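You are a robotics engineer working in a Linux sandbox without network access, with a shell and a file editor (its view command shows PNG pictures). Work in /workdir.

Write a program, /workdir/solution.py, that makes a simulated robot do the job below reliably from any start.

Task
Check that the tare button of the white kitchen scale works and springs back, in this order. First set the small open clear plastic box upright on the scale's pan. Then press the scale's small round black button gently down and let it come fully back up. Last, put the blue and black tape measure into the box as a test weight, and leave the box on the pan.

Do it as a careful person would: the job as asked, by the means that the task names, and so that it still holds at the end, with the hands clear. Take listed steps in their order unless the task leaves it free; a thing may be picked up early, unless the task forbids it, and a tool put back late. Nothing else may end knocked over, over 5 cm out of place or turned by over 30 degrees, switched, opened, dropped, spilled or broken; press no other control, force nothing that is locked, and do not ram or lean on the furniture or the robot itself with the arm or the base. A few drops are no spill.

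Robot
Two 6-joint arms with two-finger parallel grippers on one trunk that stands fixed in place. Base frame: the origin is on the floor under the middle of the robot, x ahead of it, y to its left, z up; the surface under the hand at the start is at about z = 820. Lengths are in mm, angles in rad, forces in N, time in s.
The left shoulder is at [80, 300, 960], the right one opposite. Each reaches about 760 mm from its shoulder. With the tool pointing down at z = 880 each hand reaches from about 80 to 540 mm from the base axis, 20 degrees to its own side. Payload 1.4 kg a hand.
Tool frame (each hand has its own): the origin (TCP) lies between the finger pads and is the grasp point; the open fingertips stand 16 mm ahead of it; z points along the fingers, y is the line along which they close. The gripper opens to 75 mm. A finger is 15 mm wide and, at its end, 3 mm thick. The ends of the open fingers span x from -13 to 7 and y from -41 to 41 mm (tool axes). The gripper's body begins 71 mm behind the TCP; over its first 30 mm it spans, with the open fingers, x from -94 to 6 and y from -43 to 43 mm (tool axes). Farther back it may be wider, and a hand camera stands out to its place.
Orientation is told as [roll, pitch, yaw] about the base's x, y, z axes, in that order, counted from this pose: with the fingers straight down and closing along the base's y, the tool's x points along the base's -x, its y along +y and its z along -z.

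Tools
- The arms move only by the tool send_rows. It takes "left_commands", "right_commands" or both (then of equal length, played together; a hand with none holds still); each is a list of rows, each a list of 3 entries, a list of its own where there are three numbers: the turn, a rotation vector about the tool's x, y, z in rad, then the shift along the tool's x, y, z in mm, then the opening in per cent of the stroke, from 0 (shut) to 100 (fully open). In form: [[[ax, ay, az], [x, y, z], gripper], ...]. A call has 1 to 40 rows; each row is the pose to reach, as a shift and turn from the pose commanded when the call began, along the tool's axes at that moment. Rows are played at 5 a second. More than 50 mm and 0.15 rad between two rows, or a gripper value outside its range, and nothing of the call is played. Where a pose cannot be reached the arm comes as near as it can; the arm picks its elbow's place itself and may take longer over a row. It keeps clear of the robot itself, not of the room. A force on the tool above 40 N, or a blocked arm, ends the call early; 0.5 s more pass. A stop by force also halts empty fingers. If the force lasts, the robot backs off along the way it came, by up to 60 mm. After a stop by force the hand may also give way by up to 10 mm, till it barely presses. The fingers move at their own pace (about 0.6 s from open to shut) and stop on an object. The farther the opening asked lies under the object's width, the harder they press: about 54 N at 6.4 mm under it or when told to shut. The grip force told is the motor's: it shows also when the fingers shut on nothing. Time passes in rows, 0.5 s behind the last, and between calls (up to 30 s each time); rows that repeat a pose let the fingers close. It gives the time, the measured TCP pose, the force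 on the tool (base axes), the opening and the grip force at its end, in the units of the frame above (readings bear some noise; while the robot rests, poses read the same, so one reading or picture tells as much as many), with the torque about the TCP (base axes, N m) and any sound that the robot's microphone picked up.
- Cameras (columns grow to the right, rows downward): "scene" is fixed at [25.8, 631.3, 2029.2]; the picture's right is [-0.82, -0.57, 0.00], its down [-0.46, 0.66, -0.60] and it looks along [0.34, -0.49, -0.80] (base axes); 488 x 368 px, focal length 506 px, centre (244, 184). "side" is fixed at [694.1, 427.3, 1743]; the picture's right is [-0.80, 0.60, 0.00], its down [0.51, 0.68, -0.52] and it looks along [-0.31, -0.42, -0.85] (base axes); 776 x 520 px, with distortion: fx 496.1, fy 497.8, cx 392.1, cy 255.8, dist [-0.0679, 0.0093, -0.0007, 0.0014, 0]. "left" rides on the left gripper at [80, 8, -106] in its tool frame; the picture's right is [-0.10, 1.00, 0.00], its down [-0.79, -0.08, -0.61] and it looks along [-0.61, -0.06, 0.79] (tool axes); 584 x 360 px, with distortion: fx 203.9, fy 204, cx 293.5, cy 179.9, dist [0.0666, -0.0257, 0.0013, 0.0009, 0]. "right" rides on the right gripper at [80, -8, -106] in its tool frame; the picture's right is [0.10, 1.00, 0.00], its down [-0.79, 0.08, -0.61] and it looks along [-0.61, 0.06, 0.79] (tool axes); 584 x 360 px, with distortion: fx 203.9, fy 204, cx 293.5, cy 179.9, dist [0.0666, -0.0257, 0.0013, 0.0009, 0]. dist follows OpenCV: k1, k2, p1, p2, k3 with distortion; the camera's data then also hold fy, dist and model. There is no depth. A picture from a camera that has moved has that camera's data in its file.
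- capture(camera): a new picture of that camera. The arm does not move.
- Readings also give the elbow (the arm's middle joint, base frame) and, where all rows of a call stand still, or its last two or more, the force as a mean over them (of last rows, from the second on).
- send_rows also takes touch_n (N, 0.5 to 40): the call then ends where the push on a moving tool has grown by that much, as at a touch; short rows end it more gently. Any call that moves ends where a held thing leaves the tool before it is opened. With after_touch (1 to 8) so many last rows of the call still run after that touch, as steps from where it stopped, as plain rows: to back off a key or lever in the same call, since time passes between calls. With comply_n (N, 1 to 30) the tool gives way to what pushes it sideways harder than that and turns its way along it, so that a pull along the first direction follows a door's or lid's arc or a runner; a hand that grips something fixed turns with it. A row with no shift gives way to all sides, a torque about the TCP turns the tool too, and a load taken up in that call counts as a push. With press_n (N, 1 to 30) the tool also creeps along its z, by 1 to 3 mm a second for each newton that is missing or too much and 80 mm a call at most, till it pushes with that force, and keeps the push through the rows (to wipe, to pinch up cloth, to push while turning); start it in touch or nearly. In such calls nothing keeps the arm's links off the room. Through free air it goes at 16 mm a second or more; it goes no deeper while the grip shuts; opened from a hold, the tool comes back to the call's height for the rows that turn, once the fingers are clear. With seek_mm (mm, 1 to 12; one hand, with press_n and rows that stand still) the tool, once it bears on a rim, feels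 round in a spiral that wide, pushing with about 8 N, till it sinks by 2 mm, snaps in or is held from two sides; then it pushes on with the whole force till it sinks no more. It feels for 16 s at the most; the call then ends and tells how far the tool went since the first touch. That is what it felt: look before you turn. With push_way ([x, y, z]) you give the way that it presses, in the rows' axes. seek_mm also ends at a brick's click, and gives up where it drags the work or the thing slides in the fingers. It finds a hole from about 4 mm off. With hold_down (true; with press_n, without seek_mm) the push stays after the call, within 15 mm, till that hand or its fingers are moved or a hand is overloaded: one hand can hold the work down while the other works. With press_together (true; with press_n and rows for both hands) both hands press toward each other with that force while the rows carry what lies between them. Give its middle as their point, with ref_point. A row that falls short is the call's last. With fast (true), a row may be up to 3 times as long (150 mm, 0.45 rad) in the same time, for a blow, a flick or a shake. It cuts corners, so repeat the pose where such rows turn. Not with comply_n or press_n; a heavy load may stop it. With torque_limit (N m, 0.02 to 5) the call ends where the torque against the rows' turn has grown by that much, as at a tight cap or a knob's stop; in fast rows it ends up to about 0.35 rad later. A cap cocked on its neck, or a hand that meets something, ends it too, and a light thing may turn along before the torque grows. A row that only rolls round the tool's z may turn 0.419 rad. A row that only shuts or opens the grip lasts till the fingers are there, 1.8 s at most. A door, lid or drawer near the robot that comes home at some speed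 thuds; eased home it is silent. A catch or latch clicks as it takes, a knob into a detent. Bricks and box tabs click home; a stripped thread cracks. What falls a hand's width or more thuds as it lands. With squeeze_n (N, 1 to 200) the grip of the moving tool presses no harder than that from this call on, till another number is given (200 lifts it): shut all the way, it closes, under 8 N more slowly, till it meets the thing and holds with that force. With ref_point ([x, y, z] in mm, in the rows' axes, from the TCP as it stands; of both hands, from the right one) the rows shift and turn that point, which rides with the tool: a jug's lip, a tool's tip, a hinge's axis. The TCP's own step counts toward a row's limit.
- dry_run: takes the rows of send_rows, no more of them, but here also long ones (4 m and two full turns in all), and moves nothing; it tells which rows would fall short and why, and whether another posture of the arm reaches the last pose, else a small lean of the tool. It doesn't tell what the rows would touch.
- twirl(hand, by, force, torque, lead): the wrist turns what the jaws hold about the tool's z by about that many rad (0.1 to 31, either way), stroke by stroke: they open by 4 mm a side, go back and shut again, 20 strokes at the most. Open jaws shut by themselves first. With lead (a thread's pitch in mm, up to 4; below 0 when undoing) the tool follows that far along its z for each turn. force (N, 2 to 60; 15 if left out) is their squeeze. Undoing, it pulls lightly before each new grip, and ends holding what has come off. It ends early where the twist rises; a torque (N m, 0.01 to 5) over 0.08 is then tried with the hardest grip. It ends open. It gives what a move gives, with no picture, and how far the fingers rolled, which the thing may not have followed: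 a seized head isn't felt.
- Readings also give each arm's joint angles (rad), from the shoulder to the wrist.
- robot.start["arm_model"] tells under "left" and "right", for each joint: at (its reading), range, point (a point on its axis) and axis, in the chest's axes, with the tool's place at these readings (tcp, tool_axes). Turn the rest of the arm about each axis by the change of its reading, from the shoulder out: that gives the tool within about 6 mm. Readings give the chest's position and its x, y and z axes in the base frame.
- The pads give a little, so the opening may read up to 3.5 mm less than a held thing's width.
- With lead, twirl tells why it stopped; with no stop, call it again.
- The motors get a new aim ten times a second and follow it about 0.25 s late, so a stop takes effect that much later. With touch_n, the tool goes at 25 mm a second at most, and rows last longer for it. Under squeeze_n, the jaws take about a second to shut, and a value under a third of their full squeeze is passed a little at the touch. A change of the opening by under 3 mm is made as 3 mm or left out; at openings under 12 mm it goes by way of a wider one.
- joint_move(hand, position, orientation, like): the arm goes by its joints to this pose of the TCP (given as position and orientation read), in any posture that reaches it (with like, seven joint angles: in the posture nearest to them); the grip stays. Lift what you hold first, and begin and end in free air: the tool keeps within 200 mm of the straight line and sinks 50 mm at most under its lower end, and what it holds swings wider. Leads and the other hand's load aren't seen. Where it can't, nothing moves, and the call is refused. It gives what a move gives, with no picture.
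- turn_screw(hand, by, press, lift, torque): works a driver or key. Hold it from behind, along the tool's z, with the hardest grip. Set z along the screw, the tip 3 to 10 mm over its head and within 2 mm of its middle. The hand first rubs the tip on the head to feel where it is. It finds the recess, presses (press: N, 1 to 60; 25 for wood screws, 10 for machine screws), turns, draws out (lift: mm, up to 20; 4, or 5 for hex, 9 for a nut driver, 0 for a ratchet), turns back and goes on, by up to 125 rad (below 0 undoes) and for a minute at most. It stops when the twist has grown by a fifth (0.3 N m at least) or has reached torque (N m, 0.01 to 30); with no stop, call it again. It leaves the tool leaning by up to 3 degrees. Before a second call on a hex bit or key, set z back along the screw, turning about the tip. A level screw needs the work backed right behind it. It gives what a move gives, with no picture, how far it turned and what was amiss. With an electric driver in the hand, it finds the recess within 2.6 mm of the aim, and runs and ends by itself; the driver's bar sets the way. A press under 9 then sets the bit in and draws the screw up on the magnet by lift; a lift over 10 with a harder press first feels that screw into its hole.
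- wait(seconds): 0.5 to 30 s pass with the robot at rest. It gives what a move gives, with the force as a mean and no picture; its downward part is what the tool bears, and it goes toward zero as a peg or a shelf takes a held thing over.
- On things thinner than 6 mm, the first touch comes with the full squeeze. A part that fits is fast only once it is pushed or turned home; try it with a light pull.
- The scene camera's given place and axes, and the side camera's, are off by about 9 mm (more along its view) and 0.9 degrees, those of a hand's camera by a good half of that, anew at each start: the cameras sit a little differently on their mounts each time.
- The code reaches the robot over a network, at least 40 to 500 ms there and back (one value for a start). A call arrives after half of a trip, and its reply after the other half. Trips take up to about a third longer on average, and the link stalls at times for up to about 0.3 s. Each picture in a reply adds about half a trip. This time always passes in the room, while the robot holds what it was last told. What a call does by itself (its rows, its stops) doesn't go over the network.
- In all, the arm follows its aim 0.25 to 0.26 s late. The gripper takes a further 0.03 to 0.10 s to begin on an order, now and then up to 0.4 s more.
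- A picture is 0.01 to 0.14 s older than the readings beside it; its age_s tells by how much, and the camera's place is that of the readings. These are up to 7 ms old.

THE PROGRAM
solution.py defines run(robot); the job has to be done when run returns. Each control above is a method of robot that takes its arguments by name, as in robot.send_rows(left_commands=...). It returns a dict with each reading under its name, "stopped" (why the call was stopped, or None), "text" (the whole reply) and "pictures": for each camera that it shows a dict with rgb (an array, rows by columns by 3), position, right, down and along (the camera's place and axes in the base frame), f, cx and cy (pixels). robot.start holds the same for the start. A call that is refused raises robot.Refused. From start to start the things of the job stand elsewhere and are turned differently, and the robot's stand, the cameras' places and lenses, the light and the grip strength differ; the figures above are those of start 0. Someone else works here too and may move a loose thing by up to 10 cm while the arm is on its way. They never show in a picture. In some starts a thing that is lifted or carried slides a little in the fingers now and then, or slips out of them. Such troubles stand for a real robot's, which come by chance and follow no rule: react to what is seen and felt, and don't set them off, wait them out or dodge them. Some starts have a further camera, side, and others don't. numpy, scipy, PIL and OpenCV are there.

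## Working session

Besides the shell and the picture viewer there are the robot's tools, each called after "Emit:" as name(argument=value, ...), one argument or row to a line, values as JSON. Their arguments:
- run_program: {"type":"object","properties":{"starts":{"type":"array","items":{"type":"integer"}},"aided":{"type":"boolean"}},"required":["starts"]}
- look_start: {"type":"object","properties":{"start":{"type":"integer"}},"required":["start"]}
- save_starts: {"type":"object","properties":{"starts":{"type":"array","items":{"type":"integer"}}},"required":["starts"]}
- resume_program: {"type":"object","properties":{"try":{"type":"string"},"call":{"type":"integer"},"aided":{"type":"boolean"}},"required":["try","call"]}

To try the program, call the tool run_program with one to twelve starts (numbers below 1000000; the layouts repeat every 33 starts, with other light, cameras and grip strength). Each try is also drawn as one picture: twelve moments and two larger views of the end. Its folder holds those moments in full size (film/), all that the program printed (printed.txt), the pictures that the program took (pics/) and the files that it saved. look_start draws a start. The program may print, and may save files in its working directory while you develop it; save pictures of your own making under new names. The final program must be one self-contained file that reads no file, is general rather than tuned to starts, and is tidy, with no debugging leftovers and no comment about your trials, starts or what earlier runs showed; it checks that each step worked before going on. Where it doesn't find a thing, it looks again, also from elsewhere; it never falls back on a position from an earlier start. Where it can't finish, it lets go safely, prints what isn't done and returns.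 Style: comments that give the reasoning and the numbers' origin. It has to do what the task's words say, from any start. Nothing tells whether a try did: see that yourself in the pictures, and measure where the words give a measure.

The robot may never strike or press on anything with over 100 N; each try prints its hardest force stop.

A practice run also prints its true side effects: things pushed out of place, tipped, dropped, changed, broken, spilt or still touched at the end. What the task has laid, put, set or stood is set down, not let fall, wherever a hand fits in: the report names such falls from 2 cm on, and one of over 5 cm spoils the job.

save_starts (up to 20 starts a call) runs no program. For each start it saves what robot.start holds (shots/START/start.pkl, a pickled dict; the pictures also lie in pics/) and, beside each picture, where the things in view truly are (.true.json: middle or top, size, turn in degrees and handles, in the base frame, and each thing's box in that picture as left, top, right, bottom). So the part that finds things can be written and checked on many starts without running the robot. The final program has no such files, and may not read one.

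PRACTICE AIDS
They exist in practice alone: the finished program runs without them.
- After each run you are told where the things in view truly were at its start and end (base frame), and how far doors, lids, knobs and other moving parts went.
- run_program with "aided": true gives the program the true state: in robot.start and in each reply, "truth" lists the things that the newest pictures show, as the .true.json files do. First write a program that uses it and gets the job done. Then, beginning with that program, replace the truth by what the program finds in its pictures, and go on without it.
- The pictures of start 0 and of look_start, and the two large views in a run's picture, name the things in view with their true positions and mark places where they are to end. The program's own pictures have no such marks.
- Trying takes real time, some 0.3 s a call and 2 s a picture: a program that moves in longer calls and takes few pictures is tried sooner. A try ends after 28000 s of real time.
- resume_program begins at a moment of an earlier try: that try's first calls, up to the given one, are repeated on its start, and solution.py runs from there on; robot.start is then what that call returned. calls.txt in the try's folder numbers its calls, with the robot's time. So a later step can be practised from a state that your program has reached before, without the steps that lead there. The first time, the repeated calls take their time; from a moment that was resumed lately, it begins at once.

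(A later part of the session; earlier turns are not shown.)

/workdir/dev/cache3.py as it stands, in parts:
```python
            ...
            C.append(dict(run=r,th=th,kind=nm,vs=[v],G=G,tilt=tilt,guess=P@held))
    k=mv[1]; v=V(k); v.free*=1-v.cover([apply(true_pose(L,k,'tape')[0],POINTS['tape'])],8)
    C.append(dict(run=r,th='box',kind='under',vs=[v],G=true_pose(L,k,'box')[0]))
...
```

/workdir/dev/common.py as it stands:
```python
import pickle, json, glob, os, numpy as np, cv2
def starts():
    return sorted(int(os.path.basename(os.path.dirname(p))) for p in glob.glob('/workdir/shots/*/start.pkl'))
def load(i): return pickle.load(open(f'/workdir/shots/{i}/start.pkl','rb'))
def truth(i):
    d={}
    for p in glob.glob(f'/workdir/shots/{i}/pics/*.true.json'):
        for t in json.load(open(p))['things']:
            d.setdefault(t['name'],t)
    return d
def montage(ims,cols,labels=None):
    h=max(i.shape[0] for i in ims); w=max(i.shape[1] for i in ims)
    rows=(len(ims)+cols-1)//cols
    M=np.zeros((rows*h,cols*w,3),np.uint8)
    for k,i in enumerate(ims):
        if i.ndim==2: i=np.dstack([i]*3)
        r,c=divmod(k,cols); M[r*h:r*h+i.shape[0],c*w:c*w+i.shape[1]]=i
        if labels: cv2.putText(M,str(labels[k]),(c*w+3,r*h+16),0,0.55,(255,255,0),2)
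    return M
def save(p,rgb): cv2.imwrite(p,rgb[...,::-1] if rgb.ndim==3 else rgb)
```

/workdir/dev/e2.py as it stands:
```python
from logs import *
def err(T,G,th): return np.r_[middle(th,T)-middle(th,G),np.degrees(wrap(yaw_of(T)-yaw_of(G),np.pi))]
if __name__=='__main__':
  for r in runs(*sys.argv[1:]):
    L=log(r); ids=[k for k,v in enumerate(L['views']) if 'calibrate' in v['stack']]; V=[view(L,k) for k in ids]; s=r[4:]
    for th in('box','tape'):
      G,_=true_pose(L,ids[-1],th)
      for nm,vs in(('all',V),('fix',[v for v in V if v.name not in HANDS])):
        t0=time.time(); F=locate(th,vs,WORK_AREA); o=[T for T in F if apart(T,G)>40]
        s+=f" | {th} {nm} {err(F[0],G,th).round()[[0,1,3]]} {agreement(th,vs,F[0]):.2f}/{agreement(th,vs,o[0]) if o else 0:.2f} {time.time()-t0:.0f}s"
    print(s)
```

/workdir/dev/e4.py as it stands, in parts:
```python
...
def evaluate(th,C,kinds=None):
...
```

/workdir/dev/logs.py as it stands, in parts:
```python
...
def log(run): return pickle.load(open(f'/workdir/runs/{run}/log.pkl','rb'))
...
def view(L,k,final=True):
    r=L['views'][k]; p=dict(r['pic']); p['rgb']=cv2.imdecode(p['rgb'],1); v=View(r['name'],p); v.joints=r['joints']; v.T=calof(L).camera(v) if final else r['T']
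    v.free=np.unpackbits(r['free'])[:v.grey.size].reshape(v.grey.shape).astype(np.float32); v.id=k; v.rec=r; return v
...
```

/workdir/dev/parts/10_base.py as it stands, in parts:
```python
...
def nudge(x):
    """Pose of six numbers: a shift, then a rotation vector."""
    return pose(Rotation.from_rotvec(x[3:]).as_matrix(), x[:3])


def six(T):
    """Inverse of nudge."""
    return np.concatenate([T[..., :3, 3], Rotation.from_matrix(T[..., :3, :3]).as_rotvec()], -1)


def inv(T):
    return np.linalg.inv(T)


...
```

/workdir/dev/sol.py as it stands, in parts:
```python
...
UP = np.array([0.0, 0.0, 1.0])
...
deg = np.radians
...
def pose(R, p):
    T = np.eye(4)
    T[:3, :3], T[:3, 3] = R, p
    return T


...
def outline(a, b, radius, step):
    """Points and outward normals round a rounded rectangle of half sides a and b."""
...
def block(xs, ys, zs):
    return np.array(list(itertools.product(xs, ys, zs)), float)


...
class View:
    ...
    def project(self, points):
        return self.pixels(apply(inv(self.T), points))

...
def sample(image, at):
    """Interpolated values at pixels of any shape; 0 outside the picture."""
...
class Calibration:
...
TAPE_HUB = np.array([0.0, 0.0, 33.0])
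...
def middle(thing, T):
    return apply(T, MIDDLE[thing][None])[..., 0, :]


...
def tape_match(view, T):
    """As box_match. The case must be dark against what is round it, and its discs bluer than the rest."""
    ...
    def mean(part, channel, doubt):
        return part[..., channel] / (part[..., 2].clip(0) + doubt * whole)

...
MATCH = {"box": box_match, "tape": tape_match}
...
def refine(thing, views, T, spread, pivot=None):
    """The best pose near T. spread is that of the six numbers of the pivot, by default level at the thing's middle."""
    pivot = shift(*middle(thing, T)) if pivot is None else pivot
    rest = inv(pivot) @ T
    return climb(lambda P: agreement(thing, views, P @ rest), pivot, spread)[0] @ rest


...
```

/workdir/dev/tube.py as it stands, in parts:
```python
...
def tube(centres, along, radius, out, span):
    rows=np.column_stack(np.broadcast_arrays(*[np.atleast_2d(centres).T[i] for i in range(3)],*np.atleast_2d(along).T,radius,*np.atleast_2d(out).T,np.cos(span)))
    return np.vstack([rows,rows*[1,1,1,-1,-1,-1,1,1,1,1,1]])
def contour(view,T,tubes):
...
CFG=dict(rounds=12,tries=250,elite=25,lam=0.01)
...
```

```bash
cd /workdir; for s in 15 17 24 26; do echo == $s; grep -v "^press" runs/007_start$s/notes.txt | cut -c1-175 | head -20; done
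```

```text
== 15
find tape [414.8 265.7 820. ] -91.0 tilt 1 rel scale [-96. 197.   0.]
find box [ 540.7 -219.7  820. ] 28.0 tilt 0 rel scale [  46. -284.    0.]
refine 20 take box true-guess [14.3 67.6 -0.5] -1.0 tilt 0 0.0 foot 820.0 width 50.0 0.0 F [-0.2, -0.6, 1.0]
refine 21 take box true-guess [ 1.2  6.  -0.5] 0.0 tilt 0 0.0 foot 820.0 width 50.0 0.2 F [-3.1, -0.2, -0.3]
refine 22 take box true-guess [ 0.   0.  -0.5] 0.0 tilt 0 0.0 foot 820.0 width 50.0 0.0 F [-6.2, -1.7, -1.2]
refine 23 take box true-guess [ 0.   0.  -0.5] 0.0 tilt 0 0.0 foot 820.0 width 50.0 0.0 F [-0.9, -0.6, -1.1]
refine 24 move box true-guess [1.3 0.6 2.3] 0.0 tilt 2 2.0 foot 837.0 width 5.9 26.9 F [0.2, -0.4, -3.3]
== 17
find tape [642.2  44.1 820. ] 62.0 tilt 1 rel scale [ 41. 187.   0.]
find box [ 664.4 -422.7  820. ] -37.0 tilt 0 rel scale [  59. -280.    0.]
refine 20 take box true-guess [ 0.   0.  -0.5] 0.0 tilt 0 0.0 foot 820.0 width 50.0 0.0 F [-0.5, -0.4, 0.8]
refine 21 take box true-guess [24.4 65.2 -0.5] 0.0 tilt 0 0.0 foot 820.0 width 50.0 0.0 F [-6.3, 3.3, -1.4]
refine 22 take box true-guess [24.4 65.2 -0.5] 0.0 tilt 0 0.0 foot 820.0 width 50.0 0.0 F [-0.9, 0.3, 1.7]
refine 23 move box true-guess [ 27.6  63.6 -14.2] -0.2 tilt 0 2.0 foot 820.0 width 0.0 4.7 F [0.9, -0.2, -2.2]
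refine 24 move box true-guess [  66.3 -209.3  -55.3] -67.5 tilt 0 1.0 foot 820.0 width 0.0 4.6 F [-5.8, -0.2, -1.2]
refine 25 move box true-guess [  68.  -215.4  -18.1] -68.2 tilt 0 0.0 foot 820.0 width 0.0 4.6 F [0.3, -0.1, 2.0]
refine 26 move box true-guess [  67.9 -214.4  -18.5] -68.0 tilt 0 0.0 foot 820.0 width 25.9 0.0 F [-8.8, -0.5, -1.4]
find box [ 688.8 -357.5  820. ] -37.0 tilt 0 rel scale [  84. -215.    0.]
find tape [642.2  44.1 820. ] 62.0 tilt 1 rel scale [ 41. 187.   0.]
refine 51 take tape true-guess [0. 0. 0.] 0.0 tilt 1 0.0 foot 820.0 width 75.1 0.0 F [-4.4, -1.9, -0.7]
refine 52 take tape true-guess [0. 0. 0.] 0.0 tilt 1 0.0 foot 820.0 width 75.1 0.1 F [-8.3, -4.4, -0.5]
refine 53 take tape true-guess [0. 0. 0.] 0.0 tilt 1 0.0 foot 820.0 width 75.1 0.1 F [-1.6, -1.2, -3.0]
refine 54 move tape true-guess [-1.   1.9  3.1] -0.1 tilt 18 18.0 foot 824.0 width 31.9 30.4 F [-3.3, -1.0, -4.4]
refine 55 move tape true-guess [1.7 0.7 2.5] 0.1 tilt 3 3.0 foot 910.0 width 31.9 30.1 F [-7.7, 0.6, -3.7]
refine 56 move tape true-guess [0.6 0.4 2.1] 0.2 tilt 1 1.0 foot 824.0 width 31.9 29.7 F [3.4, 0.2, -0.6]
refine 57 move tape true-guess [ 3.8 -0.2  0. ] 0.0 tilt 1 0.0 foot 824.0 width 40.8 0.0 F [-1.5, 0.6, -2.0]
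find tape [ 680.7 -348.5  824. ] -31.0 tilt 1 rel scale [  76. -206.    4.]
== 24
find tape [643.1 196.2 820. ] 41.0 tilt 1 rel scale [ 93. 185.   0.]
find box [ 430.8 -179.3  820. ] 104.0 tilt 0 rel scale [-113. -194.    0.]
refine 20 take box true-guess [ 0.   0.  -0.5] 0.0 tilt 0 0.0 foot 820.0 width 49.9 0.1 F [-1.2, 0.7, 0.8]
refine 21 take box true-guess [ 0.   0.  -0.5] 0.0 tilt 0 0.0 foot 820.0 width 49.9 0.0 F [-3.7, -1.9, -0.7]
refine 22 take box true-guess [ 0.   0.  -0.5] 0.0 tilt 0 0.0 foot 820.0 width 49.9 0.0 F [-2.2, -1.0, -0.4]
refine 23 move box true-guess [5.9 1.  2.7] 3.0 tilt 4 2.0 foot 842.0 width 7.1 43.2 F [0.1, -0.2, -3.2]
refine 24 move box true-guess [1.4 5.4 2.5] 2.6 tilt 3 1.0 foot 871.0 width 7.1 43.5 F [-6.2, -4.0, -2.8]
refine 25 move box true-guess [0.9 5.2 2.6] 2.8 tilt 3 0.0 foot 837.0 width 7.1 43.8 F [1.2, 1.0, 1.0]
refine 26 move box true-guess [ 4.1  4.9 -0.5] 3.0 tilt 0 0.0 foot 838.0 width 26.0 0.0 F [-5.8, -4.2, -2.4]
find box [569.1  17.4 838. ] -178.0 tilt 0 rel scale [22.  5. 18.]
find tape [643.1 196.2 820. ] 41.0 tilt 1 rel scale [ 93. 185.   0.]
refine 44 take tape true-guess [0. 0. 0.] 0.0 tilt 1 0.0 foot 820.0 width 74.3 0.0 F [-4.8, 2.3, -1.1]
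refine 45 take tape true-guess [0. 0. 0.] 0.0 tilt 1 0.0 foot 820.0 width 74.3 0.0 F [-14.0, 4.2, -2.9]
refine 46 take tape true-guess [0. 0. 0.] 0.0 tilt 1 0.0 foot 820.0 width 74.3 0.1 F [-1.6, -0.3, 0.9]
refine 47 move tape true-guess [ 2.4 -1.7  3.6] 1.3 tilt 6 7.0 foot 829.0 width 32.0 30.3 F [-5.1, 1.4, -3.6]
== 26
find tape [502.4 157.2 820. ] 176.0 tilt 1 rel scale [-99. 157.   0.]
find box [ 570.5 -205.7  820. ] 56.0 tilt 0 rel scale [ -37. -207.    0.]
refine 20 take box true-guess [ 0.   0.  -0.5] 0.0 tilt 0 0.0 foot 820.0 width 50.0 0.0 F [-1.4, 0.4, 1.6]
refine 21 take box true-guess [ 0.   0.  -0.5] 0.0 tilt 0 0.0 foot 820.0 width 50.0 0.0 F [-6.7, -0.6, -0.8]
refine 22 take box true-guess [ 0.   0.  -0.5] 0.0 tilt 0 0.0 foot 820.0 width 50.0 0.1 F [4.2, -0.1, -0.8]
refine 23 move box true-guess [2.5 0.1 2. ] -0.9 tilt 2 2.0 foot 843.0 width 6.4 51.1 F [0.1, -0.3, -2.8]
refine 24 move box true-guess [ -8.4 -67.6 -44.2] -0.6 tilt 81 4.0 foot 829.0 width 5.2 22.2 F [-5.3, -2.8, -0.3]
```

```bash
cd /workdir/dev; cat > v4.py <<'E'
from logs import *
ims=[];lab=[]
for a in sys.argv[1:]:
    r,ks=a.split(':'); L=log(r)
    for k in map(int,ks.split(',')):
        ims.append(cv2.resize(view(L,k).rgb,(486,300),interpolation=cv2.INTER_AREA)); lab.append(f'{r[4:]} {k}')
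save('m0.png',montage(ims,3,lab))
E
ls /workdir/runs/007_start15 /workdir/runs/007_start15/film
```

```text
/workdir/runs/007_start15:
calls.txt
film
film.png
log.pkl
notes.txt
pics
printed.txt
solution.py

/workdir/runs/007_start15/film:
00_0s.png
01_12s.png
02_26s.png
03_32s.png
04_48s.png
05_70s.png
06_87s.png
07_100s.png
08_119s.png
09_128s.png
10_145s.png
11_163s.png
```

```bash
cd /workdir/dev; python v4.py 007_start15:22,23,24 007_start26:22,23,24 007_start24:46,47; python - <<'E'
from logs import *
for r in('007_start15','007_start26','007_start24'):
    L=log(r); print(r)
    for n,k,kw,rep,st in L['moves'][-4:]:
        h='left' if 'left_commands' in kw else 'right'
        print(' ',n,st[1:3],len(kw[h+'_commands']),rep[h+'_position'],np.degrees(rep[h+'_orientation']),rep[h+'_gripper_width'],rep[h+'_grip_force'],rep[h+'_force'],rep.get('heard'),rep['stopped'])
E
```

```text
007_start15
  55 ['follow', 'straight'] 5 [585.9, -158.4, 875.2] [ 12.7 -39.2  22.2] 50.0 0.0 [-0.9, -0.6, -1.1] None None
  57 ['grip', 'take'] 5 [585.2, -158.0, 873.9] [ 12.9 -39.2  22.2] 5.9 26.5 [1.7, 0.6, 0.4] None None
  58 ['follow', 'straight'] 8 [580.4, -158.9, 894.5] [ 13.4 -37.4  21.9] 5.9 26.9 [0.2, -0.4, -3.3] None None
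  60 ['follow', 'move'] 19 [530.9, 49.9, 952.6] [ 19.6 -39.4 -21.7] 5.4 24.9 [2.2, 2.0, 1.1] None stopped in row 19 (right hand): the held thing left the tool; the commanded pose is now the measured one
007_start26
  56 ['follow', 'straight'] 8 [585.2, -247.3, 889.2] [ 15.2 -42.2  44. ] 6.4 51.1 [0.1, -0.3, -2.8] None None
  58 ['follow', 'move'] 22 [607.8, -47.5, 934.5] [ 12.2 -46.9 -19. ] 5.2 22.2 [-5.3, -2.8, -0.3] None None
  60 ['follow', 'straight'] 9 [615.0, -41.2, 932.6] [ 16.5 -47.4 -22.2] 5.2 22.5 [-1.0, -0.1, 7.9] None None
  61 ['follow', 'straight'] 23 [626.8, -36.4, 935.2] [ 21.8 -50.2 -26.9] 5.2 22.8 [0.4, 0.7, 1.5] None stopped in row 23 (right hand): the arm was blocked; the commanded pose is now the measured one
007_start24
  109 ['follow', 'straight'] 5 [632.1, 206.3, 867.8] [ -8.9 -43.9  46.5] 74.3 0.1 [-1.6, -0.3, 0.9] None None
  111 ['grip', 'take'] 5 [631.1, 207.6, 865.4] [ -8.2 -43.9  46.1] 32.2 31.2 [-5.3, 1.2, 0.4] None None
  112 ['follow', 'straight'] 8 [620.2, 208.8, 876.6] [ -4.  -41.4  42.9] 32.0 30.3 [-5.1, 1.4, -3.6] None None
  114 ['follow', 'move'] 22 [565.7, 199.6, 911.1] [-11.4 -45.4  47.3] 8.7 0.0 [2.6, -0.8, 1.0] None stopped in row 8 (left hand): the held thing left the tool; the commanded pose is now the measured one
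```

View /workdir/dev/m0.png

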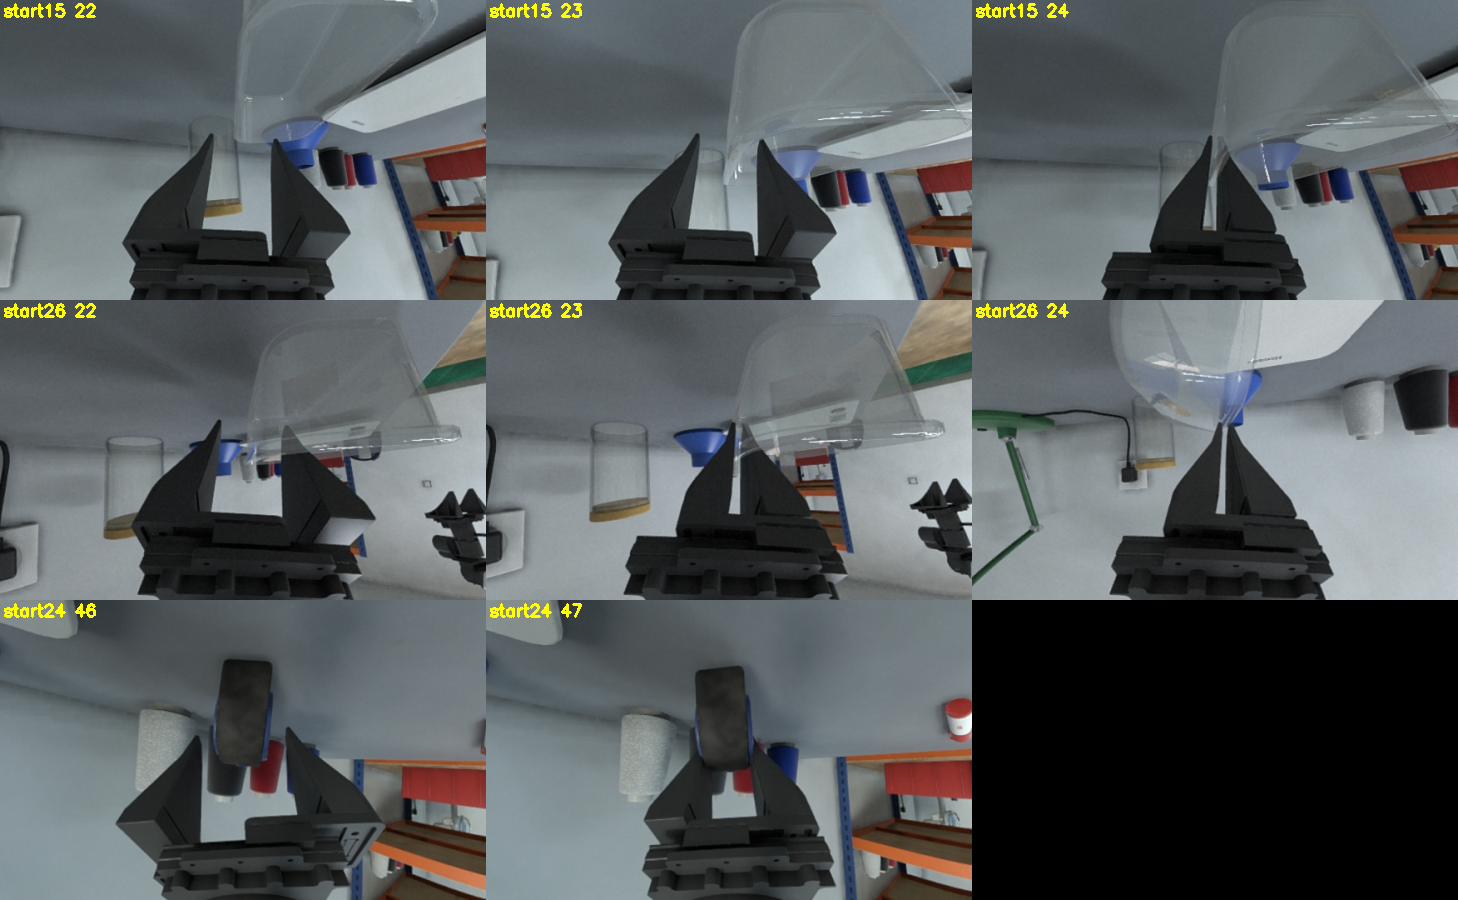

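```bash
cd /workdir/dev; python - <<'E'
from logs import *
R={}
for r,n0 in(('007_start15',60),('007_start26',58)):
    L=log(r); kw=[m[2] for m in L['moves'] if m[0]==n0][0]; R[r]=kw['right_commands']
src=open('parts/10_base.py').read()+'''
ROWS=%r
def run(robot):
    now=robot.start; key="007_start15" if now["right_position"][1]>-200 else "007_start26"
    P=[nudge(np.r_[r[1],r[0]]) for r in ROWS[key]]; last=np.eye(4)
    for i in range(0,len(P),2):
        part=P[i:i+2]; rows=[[six(inv(last)@p)[3:].tolist(),six(inv(last)@p)[:3].tolist(),0] for p in part]; last=part[-1]
        now=robot.send_rows(right_commands=rows); tr={t["name"]:t for t in robot.capture(camera="right")["truth"]}; tr.update({t["name"]:t for t in robot.capture(camera="scene")["truth"]})
        b=tr.get("small lidded box",{}); s=tr.get("kitchen scale",{})
        print(i,np.round(now["right_position"]),now["right_gripper_width"],now["right_grip_force"],b.get("centre"),b.get("tilt"),b.get("foot_top_z"),s.get("centre"),now["stopped"])
'''%R
open('../solution.py','w').write(src)
E
grep -n "" /workdir/runs/007_start15/calls.txt | tail -4; tail -5 /workdir/runs/007_start26/calls.txt
```

```text
57:57 154.4 s send_rows
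58:58 156.8 s send_rows
59:59 157.1 s capture
60:60 162.4 s send_rows
57 144.5 s capture
58 150.2 s send_rows
59 150.3 s capture
60 152.8 s send_rows
61 158.6 s send_rows
```

Emit:
resume_program(
  try="007_start15",
  call=58,
  aided=true,
)

```text
start 15: the program ran to its end; ended at 179 s after 30 calls; force stops 0; side effects: spare tub tipped; spare tub is still touched; picture: runs/008_start15/film.png
truly, at the start (base frame, mm): small lidded box middle [546.0, -202.0, 850.0], turned 30.0 degrees; kitchen scale pan top [518.0, 82.0, 838.0], turned -90.0 degrees; kitchen scale tare button middle [414.0, 27.0, 839.0], slid to -0.0 (shut 0.0, open 2.0); tape measure middle [404.0, 279.0, 853.0], turned -89.0 degrees; marker pen middle [470.0, 512.0, 829.0], turned 90.0 degrees; kitchen scale middle [500.0, 82.0, 829.0], turned -90.0 degrees; top packing chest drawer middle [535.0, -50.0, 644.0], slid to 0.0 (shut 0.0, open 368.0); glass storage jar middle [730.0, -118.0, 886.0], turned 90.0 degrees; lid middle [730.0, -118.0, 954.0], turned 90.0 degrees; desk lamp cord middle [779.0, -427.0, 848.0]; thread cone middle [745.0, 265.0, 879.0], turned 90.0 degrees; desk lamp plug middle [838.0, -380.0, 980.0], turned -90.0 degrees; wide funnel middle [690.0, 42.0, 857.0], turned 90.0 degrees
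truly, at the end (base frame, mm): small lidded box middle [525.0, 27.0, 879.0], turned -10.0 degrees; kitchen scale pan top [518.0, 86.0, 838.0], turned -88.0 degrees; kitchen scale tare button middle [416.0, 27.0, 839.0], slid to -0.0 (shut 0.0, open 2.0); tape measure middle [404.0, 279.0, 853.0], turned -89.0 degrees; kitchen scale middle [500.0, 85.0, 829.0], turned -88.0 degrees; wide funnel middle [690.0, 42.0, 857.0], turned 90.0 degrees; lid middle [730.0, -118.0, 954.0], turned 90.0 degrees; glass storage jar middle [730.0, -118.0, 886.0], turned 90.0 degrees; thread cone middle [770.0, 180.0, 879.0], turned 90.0 degrees; marker pen middle [470.0, 512.0, 829.0], turned 90.0 degrees; top packing chest drawer middle [535.0, -50.0, 644.0], slid to 0.0 (shut 0.0, open 368.0); thread cone middle [745.0, 265.0, 879.0], turned 90.0 degrees; thread cone middle [770.0, 370.0, 879.0], turned 90.0 degrees
truly, parts that move: kitchen scale tare button slides from 0 (shut) to 2 (open) mm: -0 at the start, -0 to -0 on the way, -0 at the end; top packing chest drawer slides from 0 (shut) to 368 (open) mm: 0 at the start, 0 to 0 on the way, 0 at the end
0 [ 584. -159.  908.] 5.9 27.1 [558.0, -127.0, 884.0] 1 [853.0, 915.0] [500.0, 82.0, 829.0] None
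2 [ 556. -162.  912.] 5.9 26.5 [530.0, -132.0, 887.0] 0 [856.0, 917.0] [500.0, 82.0, 829.0] None
4 [ 549. -129.  918.] 5.9 26.9 [527.0, -97.0, 893.0] 1 [862.0, 924.0] [500.0, 82.0, 829.0] None
6 [541. -98. 920.] 7.6 21.6 [524.0, -67.0, 859.0] 10 [819.0, 899.0] [500.0, 82.0, 829.0] None
8 [535. -72. 926.] 7.6 21.7 [523.0, -43.0, 865.0] 12 [825.0, 905.0] [500.0, 82.0, 829.0] None
10 [535. -50. 932.] 7.8 23.2 [530.0, -28.0, 868.0] 20 [824.0, 913.0] [500.0, 85.0, 829.0] None
12 [537. -16. 945.] 8.4 25.9 [532.0, -15.0, 875.0] 47 [817.0, 932.0] [500.0, 85.0, 829.0] None
14 [530.  36. 951.] 5.4 21.2 [525.0, 12.0, 878.0] 80 [829.0, 928.0] [500.0, 85.0, 829.0] None
16 [530.  51. 950.] 5.4 21.7 [525.0, 27.0, 879.0] 81 [829.0, 928.0] [500.0, 85.0, 829.0] None
18 [530.  52. 951.] 5.4 21.5 [525.0, 27.0, 879.0] 81 [829.0, 928.0] [500.0, 85.0, 829.0] None
```

Emit:
resume_program(
  try="007_start26",
  call=56,
  aided=true,
)

```text
start 26: the program ran to its end; ended at 161 s after 33 calls; force stops 0; side effects: spare tub is still touched; picture: runs/009_start26/film.png
truly, at the start (base frame, mm): small lidded box middle [563.0, -213.0, 850.0], turned 55.0 degrees; kitchen scale pan top [618.0, -6.0, 838.0], turned -90.0 degrees; kitchen scale tare button middle [514.0, -61.0, 839.0], slid to -0.0 (shut 0.0, open 2.0); tape measure middle [501.0, 151.0, 853.0], turned 175.0 degrees; marker pen middle [570.0, 424.0, 829.0], turned 90.0 degrees; kitchen scale middle [600.0, -6.0, 829.0], turned -90.0 degrees; glass storage jar middle [830.0, -206.0, 886.0], turned 90.0 degrees; thread cone middle [845.0, 315.0, 879.0], turned 90.0 degrees; lid middle [830.0, -206.0, 954.0], turned 90.0 degrees
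truly, at the end (base frame, mm): small lidded box middle [620.0, -9.0, 896.0], turned -9.0 degrees; kitchen scale pan top [618.0, -6.0, 838.0], turned -90.0 degrees; kitchen scale tare button middle [514.0, -61.0, 839.0], slid to -0.0 (shut 0.0, open 2.0); tape measure middle [501.0, 151.0, 853.0], turned 175.0 degrees; kitchen scale middle [600.0, -6.0, 829.0], turned -90.0 degrees; wide funnel middle [790.0, -46.0, 857.0], turned 90.0 degrees; lid middle [830.0, -206.0, 954.0], turned 90.0 degrees; glass storage jar middle [830.0, -206.0, 886.0], turned 90.0 degrees; top packing chest drawer middle [635.0, 0.0, 644.0], slid to 0.0 (shut 0.0, open 368.0); thread cone middle [870.0, 230.0, 879.0], turned 90.0 degrees; marker pen middle [570.0, 424.0, 829.0], turned 90.0 degrees; desk lamp cord middle [879.0, -377.0, 848.0]; desk lamp plug middle [938.0, -330.0, 980.0], turned -90.0 degrees; thread cone middle [845.0, 315.0, 879.0], turned 90.0 degrees
truly, parts that move: kitchen scale tare button slides from 0 (shut) to 2 (open) mm: -0 at the start, -0 to -0 on the way, -0 at the end; top packing chest drawer slides from 0 (shut) to 368 (open) mm: 0 at the start, 0 to 0 on the way, 0 at the end; desk lamp switch slides from 0 (shut) to 2 (open) mm: -0 at the start, -0 to -0 on the way, -0 at the end
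0 [ 589. -247.  903.] 6.4 50.9 [565.0, -212.0, 888.0] 0 [857.0, 919.0] [600.0, -6.0, 829.0] None
2 [ 591. -225.  912.] 6.4 51.1 [571.0, -188.0, 898.0] 0 [867.0, 928.0] [600.0, -6.0, 829.0] None
4 [ 592. -206.  911.] 6.4 50.6 [578.0, -165.0, 897.0] 0 [867.0, 928.0] [600.0, -6.0, 829.0] None
6 [ 591. -186.  908.] 7.0 22.3 [579.0, -143.0, 891.0] 4 [854.0, 927.0] [600.0, -6.0, 829.0] None
8 [ 594. -164.  908.] 7.0 22.5 [587.0, -120.0, 890.0] 4 [855.0, 926.0] [600.0, -6.0, 829.0] None
10 [ 595. -142.  908.] 7.0 22.7 [593.0, -97.0, 887.0] 5 [848.0, 926.0] [600.0, -6.0, 829.0] None
12 [ 594. -120.  911.] 7.0 22.4 [596.0, -75.0, 890.0] 5 [852.0, 929.0] [600.0, -6.0, 829.0] None
14 [596. -96. 918.] 7.0 23.0 [605.0, -52.0, 897.0] 4 [860.0, 934.0] [600.0, -6.0, 829.0] None
16 [597. -72. 918.] 7.0 22.9 [611.0, -30.0, 897.0] 4 [859.0, 934.0] [600.0, -6.0, 829.0] None
18 [600. -53. 917.] 7.0 22.4 [618.0, -12.0, 896.0] 4 [858.0, 933.0] [600.0, -6.0, 829.0] None
20 [601. -50. 918.] 7.0 22.8 [620.0, -9.0, 896.0] 5 [859.0, 934.0] [600.0, -6.0, 829.0] None
```

```bash
cd /workdir/dev
sed -i "s/^    k=mv\[1\]; v=V(k)/    if th!='tape' or len(tk)<3 or len(mv)<2: continue\n    k=mv[1]; v=V(k)/" cache3.py
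python cache3.py '006*' '007_start1[89]' '007_start2[0123457]'
cat >> tube.py <<'E'
def tape_tubes(p):
    R,H,f,fc,W,z0=p; hub=33.0
    up,un=outline(R-f,R-f,R-f,7); lo,ln=outline(W-f,hub-z0-f,max(fc-f,0.1),7)
    pts=np.vstack([up[up[:,1]>0],lo[lo[:,1]<=0]]); n=np.vstack([un[up[:,1]>0],ln[lo[:,1]<=0]]); Y=np.array([0,1.,0])
    pts=np.insert(pts,1,0,axis=1)+TAPE_HUB; n=np.insert(n,1,0,axis=1); parts=[]
    for s in(-1,1):
        parts.append(tube(pts+s*(H-f)*Y,7*np.cross(Y,n),f,(n+s*Y)/2**.5,deg(45)))
        parts.append(tube(block([s*(W-fc)],[-10,-3.5,3.5,10],[z0+fc]),7*Y,fc,np.array([s,0,-1])/2**.5,deg(45)))
    parts.append(tube(block([0],[-10,-3.5,3.5,10],[hub]),7*Y,R,UP,deg(90)))
    return np.vstack(parts)
Q0=np.array([33.5,15,3,5,33.5,0.])
def tresp(view,at,normal,g):
    key=('t',g)
    if key not in view.cache:
        red=cv2.GaussianBlur(np.log(view.rgb[...,0]+15.0,dtype=np.float32),(0,0),g[0])
        sl=np.dstack([cv2.Sobel(red,-1,*d)/8*view.free for d in((1,0),(0,1))]); m=(sl**2).sum(-1)
        view.cache[key]=sl/np.sqrt(.7*m+.3*cv2.GaussianBlur(m,(0,0),4)+g[1]**2)[...,None]
    s=sample(view.cache[key],at); ac=(s*normal).sum(-1); return ac*np.abs(ac)
def tmatch(view,T,M,g=(1.3,.03),mix=1.0):
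    at,n,val,l=contour(view,T,M); w=val*np.minimum(l,30)**.5; w/=w.sum(-1,keepdims=True)
    shown=(sample(view.free,at)*w).sum(-1); e=(tresp(view,at,n,g)*w).sum(-1)/(shown+.02)
    if mix==1: return e,shown
    a,sh=tape_match(view,T); return mix*e+(1-mix)*a,shown
E
cat > f2.py <<'E'
from tube import *
C=[c for c in pickle.load(open('close.pkl','rb')) if c['th']=='tape' and c['kind'] in('find','hover','48','grasp')][::2]
items=[[v,c['G']] for c in C for v in c['vs']]; p=Q0.copy(); CFG.update(rounds=8,tries=120,elite=15)
for it in range(3):
    M=tape_tubes(p); sol.MATCH['tape']=lambda v,T:tmatch(v,T,M)
    for x in items: x[1]=refine('tape',[x[0]],x[1],[2,2,1.5,.008,.008,.02])
    f=lambda q:np.mean([tmatch(v,T,m)[0] for m in [tape_tubes(q)] for v,T in items])
    for i in range(len(p)):
        ds=np.array([-1,-.5,0,.5,1])*(2 if i in(2,3) else 1)*.8**it; s=[f(p+np.eye(len(p))[i]*d) for d in ds]; p[i]+=ds[np.argmax(s)]
    print(p,f(p),len(M))
E
time python f2.py
```

```text
373
[33.5 15.   3.   5.  33.5  0. ] -0.037187416621979594 144
[33.5 15.   3.   5.  33.5  0. ] 0.016472783304205218 144
[33.5 15.   3.   5.  33.5  0. ] 0.030467425713754017 144
real	0m8.140s
user	0m7.831s
sys	0m0.447s
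```

```bash
cd /workdir/dev; grep -n "run\[" tube.py; python - <<'E'
from tube import *
C=[c for c in pickle.load(open('close.pkl','rb')) if c['th']=='tape' and c['kind'] in('48',)][:3]; M=tape_tubes(Q0)
for c in C:
    v=c['vs'][0]; at,n,val,l=contour(v,c['G'],M); k=val>.5; ctr=v.project(middle('tape',c['G'])[None])[0]
    print(k.sum(),np.mean(((at-ctr)*n).sum(1)[k]>0),tmatch(v,c['G'],M), np.abs(tresp(v,at,n,(1.3,.03))[k]).mean())
E
```

```text
15:    return at,run[...,::-1]*[-1,1]/length[...,None],valid,length*10
39 0.0 (np.float64(-0.07493723417601048), np.float64(0.6099740084947576)) 0.15820924545329024
51 0.0 (np.float64(-0.277248968580044), np.float64(1.0)) 0.37221026232630683
51 0.0 (np.float64(-0.3690468697700436), np.float64(1.0)) 0.43340375899455624
```

```bash
cd /workdir/dev; sed -i 's/run\[...,::-1\]\*\[-1,1\]/run[...,::-1]*[1,-1]/' tube.py; python f2.py
cat > e5.py <<'E'
from e4 import *
C=pickle.load(open('close.pkl','rb')); M=tape_tubes(Q0); CFG.update(rounds=10,tries=150,elite=18)
for g,mix in eval(sys.argv[1]):
    print(g,mix); sol.MATCH['tape']=lambda v,T:tmatch(v,T,M,g,mix); evaluate('tape',C)
E
time (python e5.py '[((1.3,.03),1),((2,.02),1)]' > o1 &  python e5.py '[((1.3,.03),.6)]' > o2; wait; cat o1 o2)
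```

```text
[34.5 15.5  3.   4.  34.   0.5] 0.7211136794779254 144
[34.5 15.9  3.   4.8 34.4  0.5] 0.8015677359020866 148
[34.5 16.2  3.6  4.8 34.4  0.5] 0.8392854887436602 144
(1.3, 0.03) 1
 find     med [1.3 1.4 0.  0.9] max [4.9 3.3 0.  6.4] score 0.54/0.65 false 0.07/0.28 []
 findP    med [0.9 0.9 0.  0.9] max [3.3 2.3 0.  6.2] score 0.56/0.72 false 0.09/0.33 []
 hover    med [5.  3.8 1.5 6.4] max [10.8  9.3  4.5 11.5] score 0.48/0.64 false 0.11/0.63 ['10', '13', '18', '20', '22', '25', '27', '3', '6', '7']
 48       med [4.4 3.2 1.8 3.2] max [11.4 11.6  5.5 12. ] score 0.30/0.45 false 0.13/0.48 ['10', '12', '14', '18', '19', '22', '23', '24', '27', '6']
 grasp    med [4.1 3.4 1.1 3.1] max [13.   8.3  4.8 12.6] score 0.35/0.56 false 0.15/0.57 ['13', '19', '20', '22', '27', '8']
 lift     med [2.8 4.  2.3 2.9] max [12.5  7.9 13.7  7.5] score 0.39/0.55 false 0.10/0.16 ['10', '12', '13', '19', '20', '22', '27', '3', '5', '7']
 carried  med [4.8 3.  3.1 4. ] max [12.4  8.1 15.7  8.9] score 0.35/0.56 false 0.14/0.28 ['13', '14', '19', '20', '27']
 down     med [4.  3.  2.3 6.6] max [15.   7.3 32.2 12.3] score 0.21/0.42 false 0.10/0.16 ['11', '20', '22', '25', '3', '5', '7', '9']
(2, 0.02) 1
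 find     med [1.4 1.3 0.  1.2] max [4.5 3.7 0.  3.8] score 0.62/0.71 false 0.08/0.33 []
 findP    med [0.7 0.7 0.  1. ] max [3.5 2.2 0.  5. ] score 0.66/0.80 false 0.09/0.36 []
 hover    med [4.9 3.2 1.3 6.7] max [12.1  9.1  4.  12.7] score 0.51/0.71 false 0.13/0.67 ['10', '13', '18', '19', '20', '22', '25', '27', '3', '7']
 48       med [4.1 3.4 1.7 4.9] max [10.7  9.8  6.  13. ] score 0.37/0.51 false 0.13/0.50 ['10', '12', '14', '21', '24', '27', '6', '7', '8']
 grasp    med [4.8 3.4 1.1 2.5] max [12.3  8.5  5.  12.3] score 0.46/0.61 false 0.16/0.57 ['12', '13', '18', '19', '20', '22', '27', '3', '6', '7', '8']
 lift     med [2.7 4.2 2.5 2.9] max [11.8  7.9 11.8  7.3] score 0.42/0.59 false 0.09/0.21 ['10', '12', '13', '19', '20', '22', '23', '27', '3', '5', '7']
 carried  med [5.  3.3 3.3 4.7] max [12.3  8.  15.5  8.1] score 0.45/0.60 false 0.15/0.30 ['13', '19', '27', '3', '4', '7']
 down     med [5.4 3.5 2.4 5.9] max [11.3 10.2 22.4 14.4] score 0.25/0.46 false 0.10/0.17 ['11', '18', '20', '22', '27', '3', '7', '9']
(1.3, 0.03) 0.6
 find     med [1.4 1.3 0.  1.2] max [5.5 3.8 0.  6. ] score 0.50/0.64 false 0.05/0.24 []
 findP    med [0.9 0.9 0.  1.1] max [3.  2.3 0.  5.4] score 0.61/0.75 false 0.06/0.30 []
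 hover    med [5.1 3.3 1.8 5.2] max [13.  11.   4.7 12.5] score 0.37/0.61 false 0.11/0.62 ['13', '18', '19', '20', '21', '22', '25', '27', '3', '6', '7']
 48       med [2.3 2.5 1.6 2.5] max [11.2  8.9  5.7 11.4] score 0.29/0.46 false 0.13/0.53 ['12', '14', '24', '27', '7']
 grasp    med [4.5 3.3 1.2 2. ] max [12.   7.4  4.9 11.1] score 0.41/0.59 false 0.17/0.51 ['10', '12', '13', '19', '20', '22', '7', '8']
 lift     med [3.2 3.  2.3 2.9] max [12.6  7.7 13.4  8.8] score 0.41/0.57 false 0.15/0.33 ['10', '12', '13', '19', '20', '22', '23', '24', '27', '3', '5', '6', '7']
 carried  med [4.1 3.2 2.8 4.3] max [ 6.4  8.3 15.1  7.9] score 0.45/0.57 false 0.16/0.28 ['12', '13', '27']
 down     med [3.7 2.9 2.4 7. ] max [12.7  8.9 18.5 12.4] score 0.18/0.36 false 0.10/0.18 ['11', '12', '13', '19', '20', '22', '25', '3', '7', '9']
real	2m23.850s
user	3m47.182s
sys	0m1.826s
```

```bash
cd /workdir/dev; cat > f2.py <<'E'
from tube import *
C=[c for c in pickle.load(open('close.pkl','rb')) if c['th']=='tape' and c['kind'] in('find','hover','48','grasp')]
items=[[v,c['G']] for c in C for v in c['vs']]; p=np.array([34.5,16,3.5,5,34.4,.5]); CFG.update(rounds=7,tries=100,elite=12,lam=.03)
for it in range(3):
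    M=tape_tubes(p); sol.MATCH['tape']=lambda v,T:tmatch(v,T,M,(2,.02))
    fits=[]
    for v,G in items:
        P=pose(v.T[:3,:3],middle('tape',G)); fits.append((v,refine('tape',[v],G,[2,2,.7,.01,.01,.01],P)))
    f=lambda q:np.mean([tmatch(v,T,m)[0] for m in [tape_tubes(q)] for v,T in fits])
    for i in range(len(p)):
        ds=np.array([-1,-.5,0,.5,1])*(2 if i in(2,3) else 1)*.8**it; s=[f(p+np.eye(len(p))[i]*d) for d in ds]; p[i]+=ds[np.argmax(s)]
    print(p,f(p),len(M))
ims=[]
for v,T in fits[::9][:12]:
    at,n,val,l=contour(v,T,M); c=v.project(middle('tape',T)[None])[0]; o=np.clip(c-75,0,[584-150,360-150]).astype(int)
    im=cv2.resize((255*(v.rgb[o[1]:o[1]+150,o[0]:o[0]+150]/255)**.6).astype(np.uint8),None,fx=2,fy=2,interpolation=cv2.INTER_CUBIC)
    for q in at[val>.5]: cv2.circle(im,tuple(((q-o+.5)*2-.5).round().astype(int).tolist()),1,(255,255,0),-1)
    ims.append(im)
save('m0.png',montage(ims,4))
E
python f2.py
```

```text
[34.5 17.   4.5  5.  35.4  0.5] 0.7416679943563619 144
[34.5 17.4  5.3  5.8 35.4 -0.3] 0.7748187829894134 148
[34.5 17.7  5.3  5.8 35.4 -0.6] 0.7797729261770685 144
```

View /workdir/dev/m0.png

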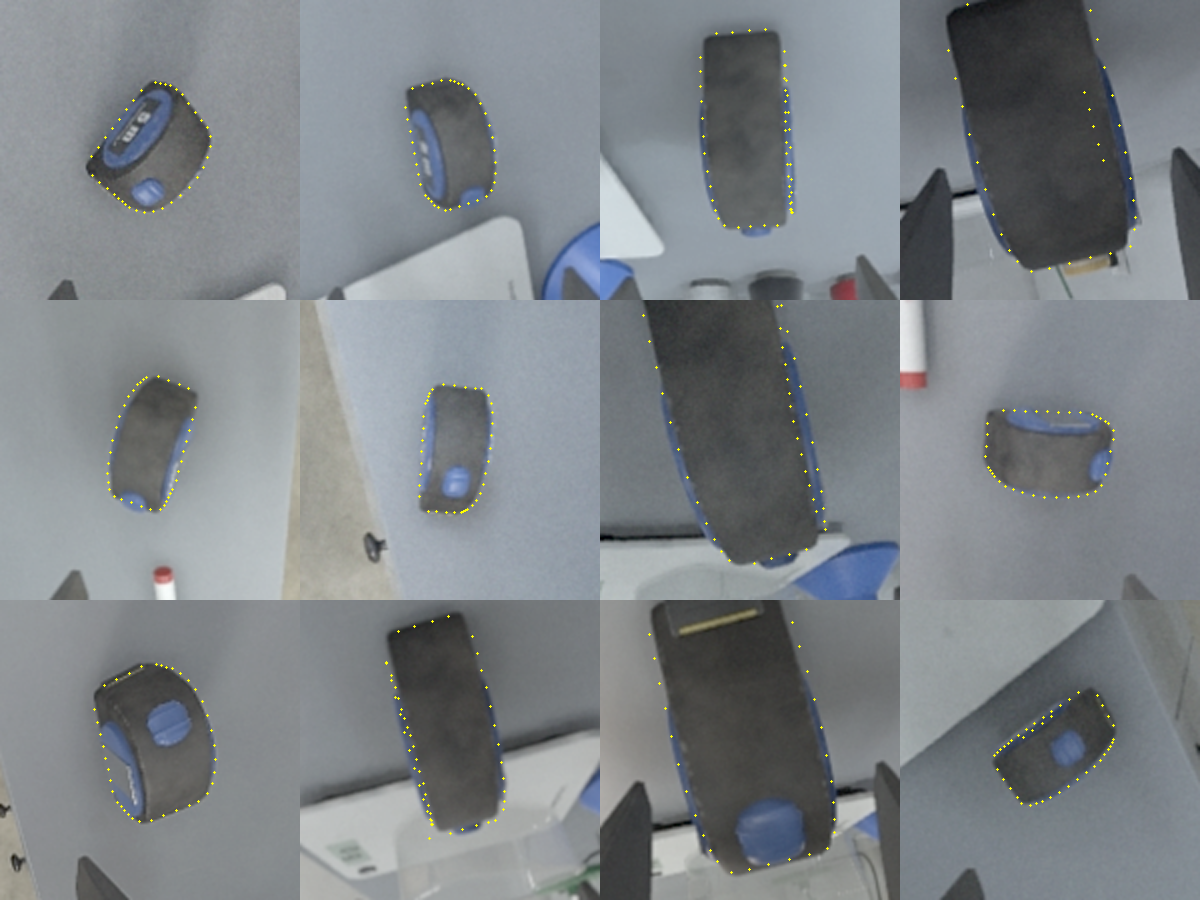

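```bash
cd /workdir/dev; python - <<'E'
s=open('tube.py').read()
s=s.replace("parts.append(tube(pts+s*(H-f)*Y,","parts.append(tube(pts+s*(H-f-.2*(np.linalg.norm(pts-TAPE_HUB,axis=1,keepdims=True)-(R-f)))*Y,").replace("Q0=np.array([33.5,15,3,5,33.5,0.])","Q0=np.array([34.5,17.7,5,5,35,0.])")
open('tube.py','w').write(s)
E
time (python e5.py '[((1.3,.03),1)]' > o1 &  python e5.py '[((2,.02),1)]' > o2; wait; cat o1 o2)
```

```text
(1.3, 0.03) 1
 find     med [2.1 1.6 0.  0.9] max [4.7 4.  0.  3.3] score 0.67/0.77 false 0.07/0.27 []
 findP    med [0.6 1.1 0.  0.7] max [3.  2.8 0.  3.3] score 0.80/0.88 false 0.09/0.34 []
 hover    med [3.5 1.7 0.9 3.4] max [7.1 5.9 3.6 8.3] score 0.58/0.72 false 0.13/0.57 ['3']
 48       med [2.2 1.7 1.  1.8] max [ 4.6  4.9  3.9 10.9] score 0.47/0.57 false 0.13/0.48 []
 grasp    med [2.5 1.8 1.5 2. ] max [5.3 5.8 4.5 6.4] score 0.45/0.65 false 0.15/0.58 []
 lift     med [1.1 2.3 2.  2.6] max [ 3.6  7.7 12.   9.9] score 0.42/0.57 false 0.10/0.18 ['18', '22', '3', '9']
 carried  med [1.5 1.6 2.3 4. ] max [11.9  5.5 15.9 10.6] score 0.36/0.60 false 0.15/0.26 ['13', '3', '8', '9']
 down     med [2.2 1.4 1.8 5.8] max [ 7.3  9.7 24.2 12.8] score 0.27/0.46 false 0.10/0.16 ['13', '25', '3', '5', '9']
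(2, 0.02) 1
 find     med [1.9 1.5 0.  1.1] max [4.8 4.  0.  3.3] score 0.74/0.82 false 0.07/0.31 []
 findP    med [0.5 1.2 0.  1. ] max [2.8 3.3 0.  4.7] score 0.85/0.91 false 0.09/0.36 []
 hover    med [3.3 1.7 0.9 3.4] max [7.5 5.4 3.6 8.4] score 0.60/0.76 false 0.13/0.61 ['3']
 48       med [2.4 1.7 1.1 2.7] max [ 6.   4.5  3.8 10.9] score 0.50/0.63 false 0.14/0.47 []
 grasp    med [2.5 1.7 1.5 2.8] max [5.5 5.6 4.6 8.4] score 0.43/0.69 false 0.14/0.59 []
 lift     med [1.3 1.5 1.7 3.1] max [ 3.5  5.  13.3  8.7] score 0.44/0.60 false 0.10/0.22 ['18', '22', '25', '3']
 carried  med [1.4 1.8 2.2 4.6] max [11.8  5.4 12.6 10.6] score 0.40/0.62 false 0.15/0.26 ['13', '25', '3', '8', '9']
 down     med [2.3 1.3 1.7 6.5] max [ 7.9 11.8 19.8 12.9] score 0.32/0.51 false 0.10/0.16 ['13', '25', '5', '9']
real	0m52.005s
user	1m38.300s
sys	0m2.071s
```

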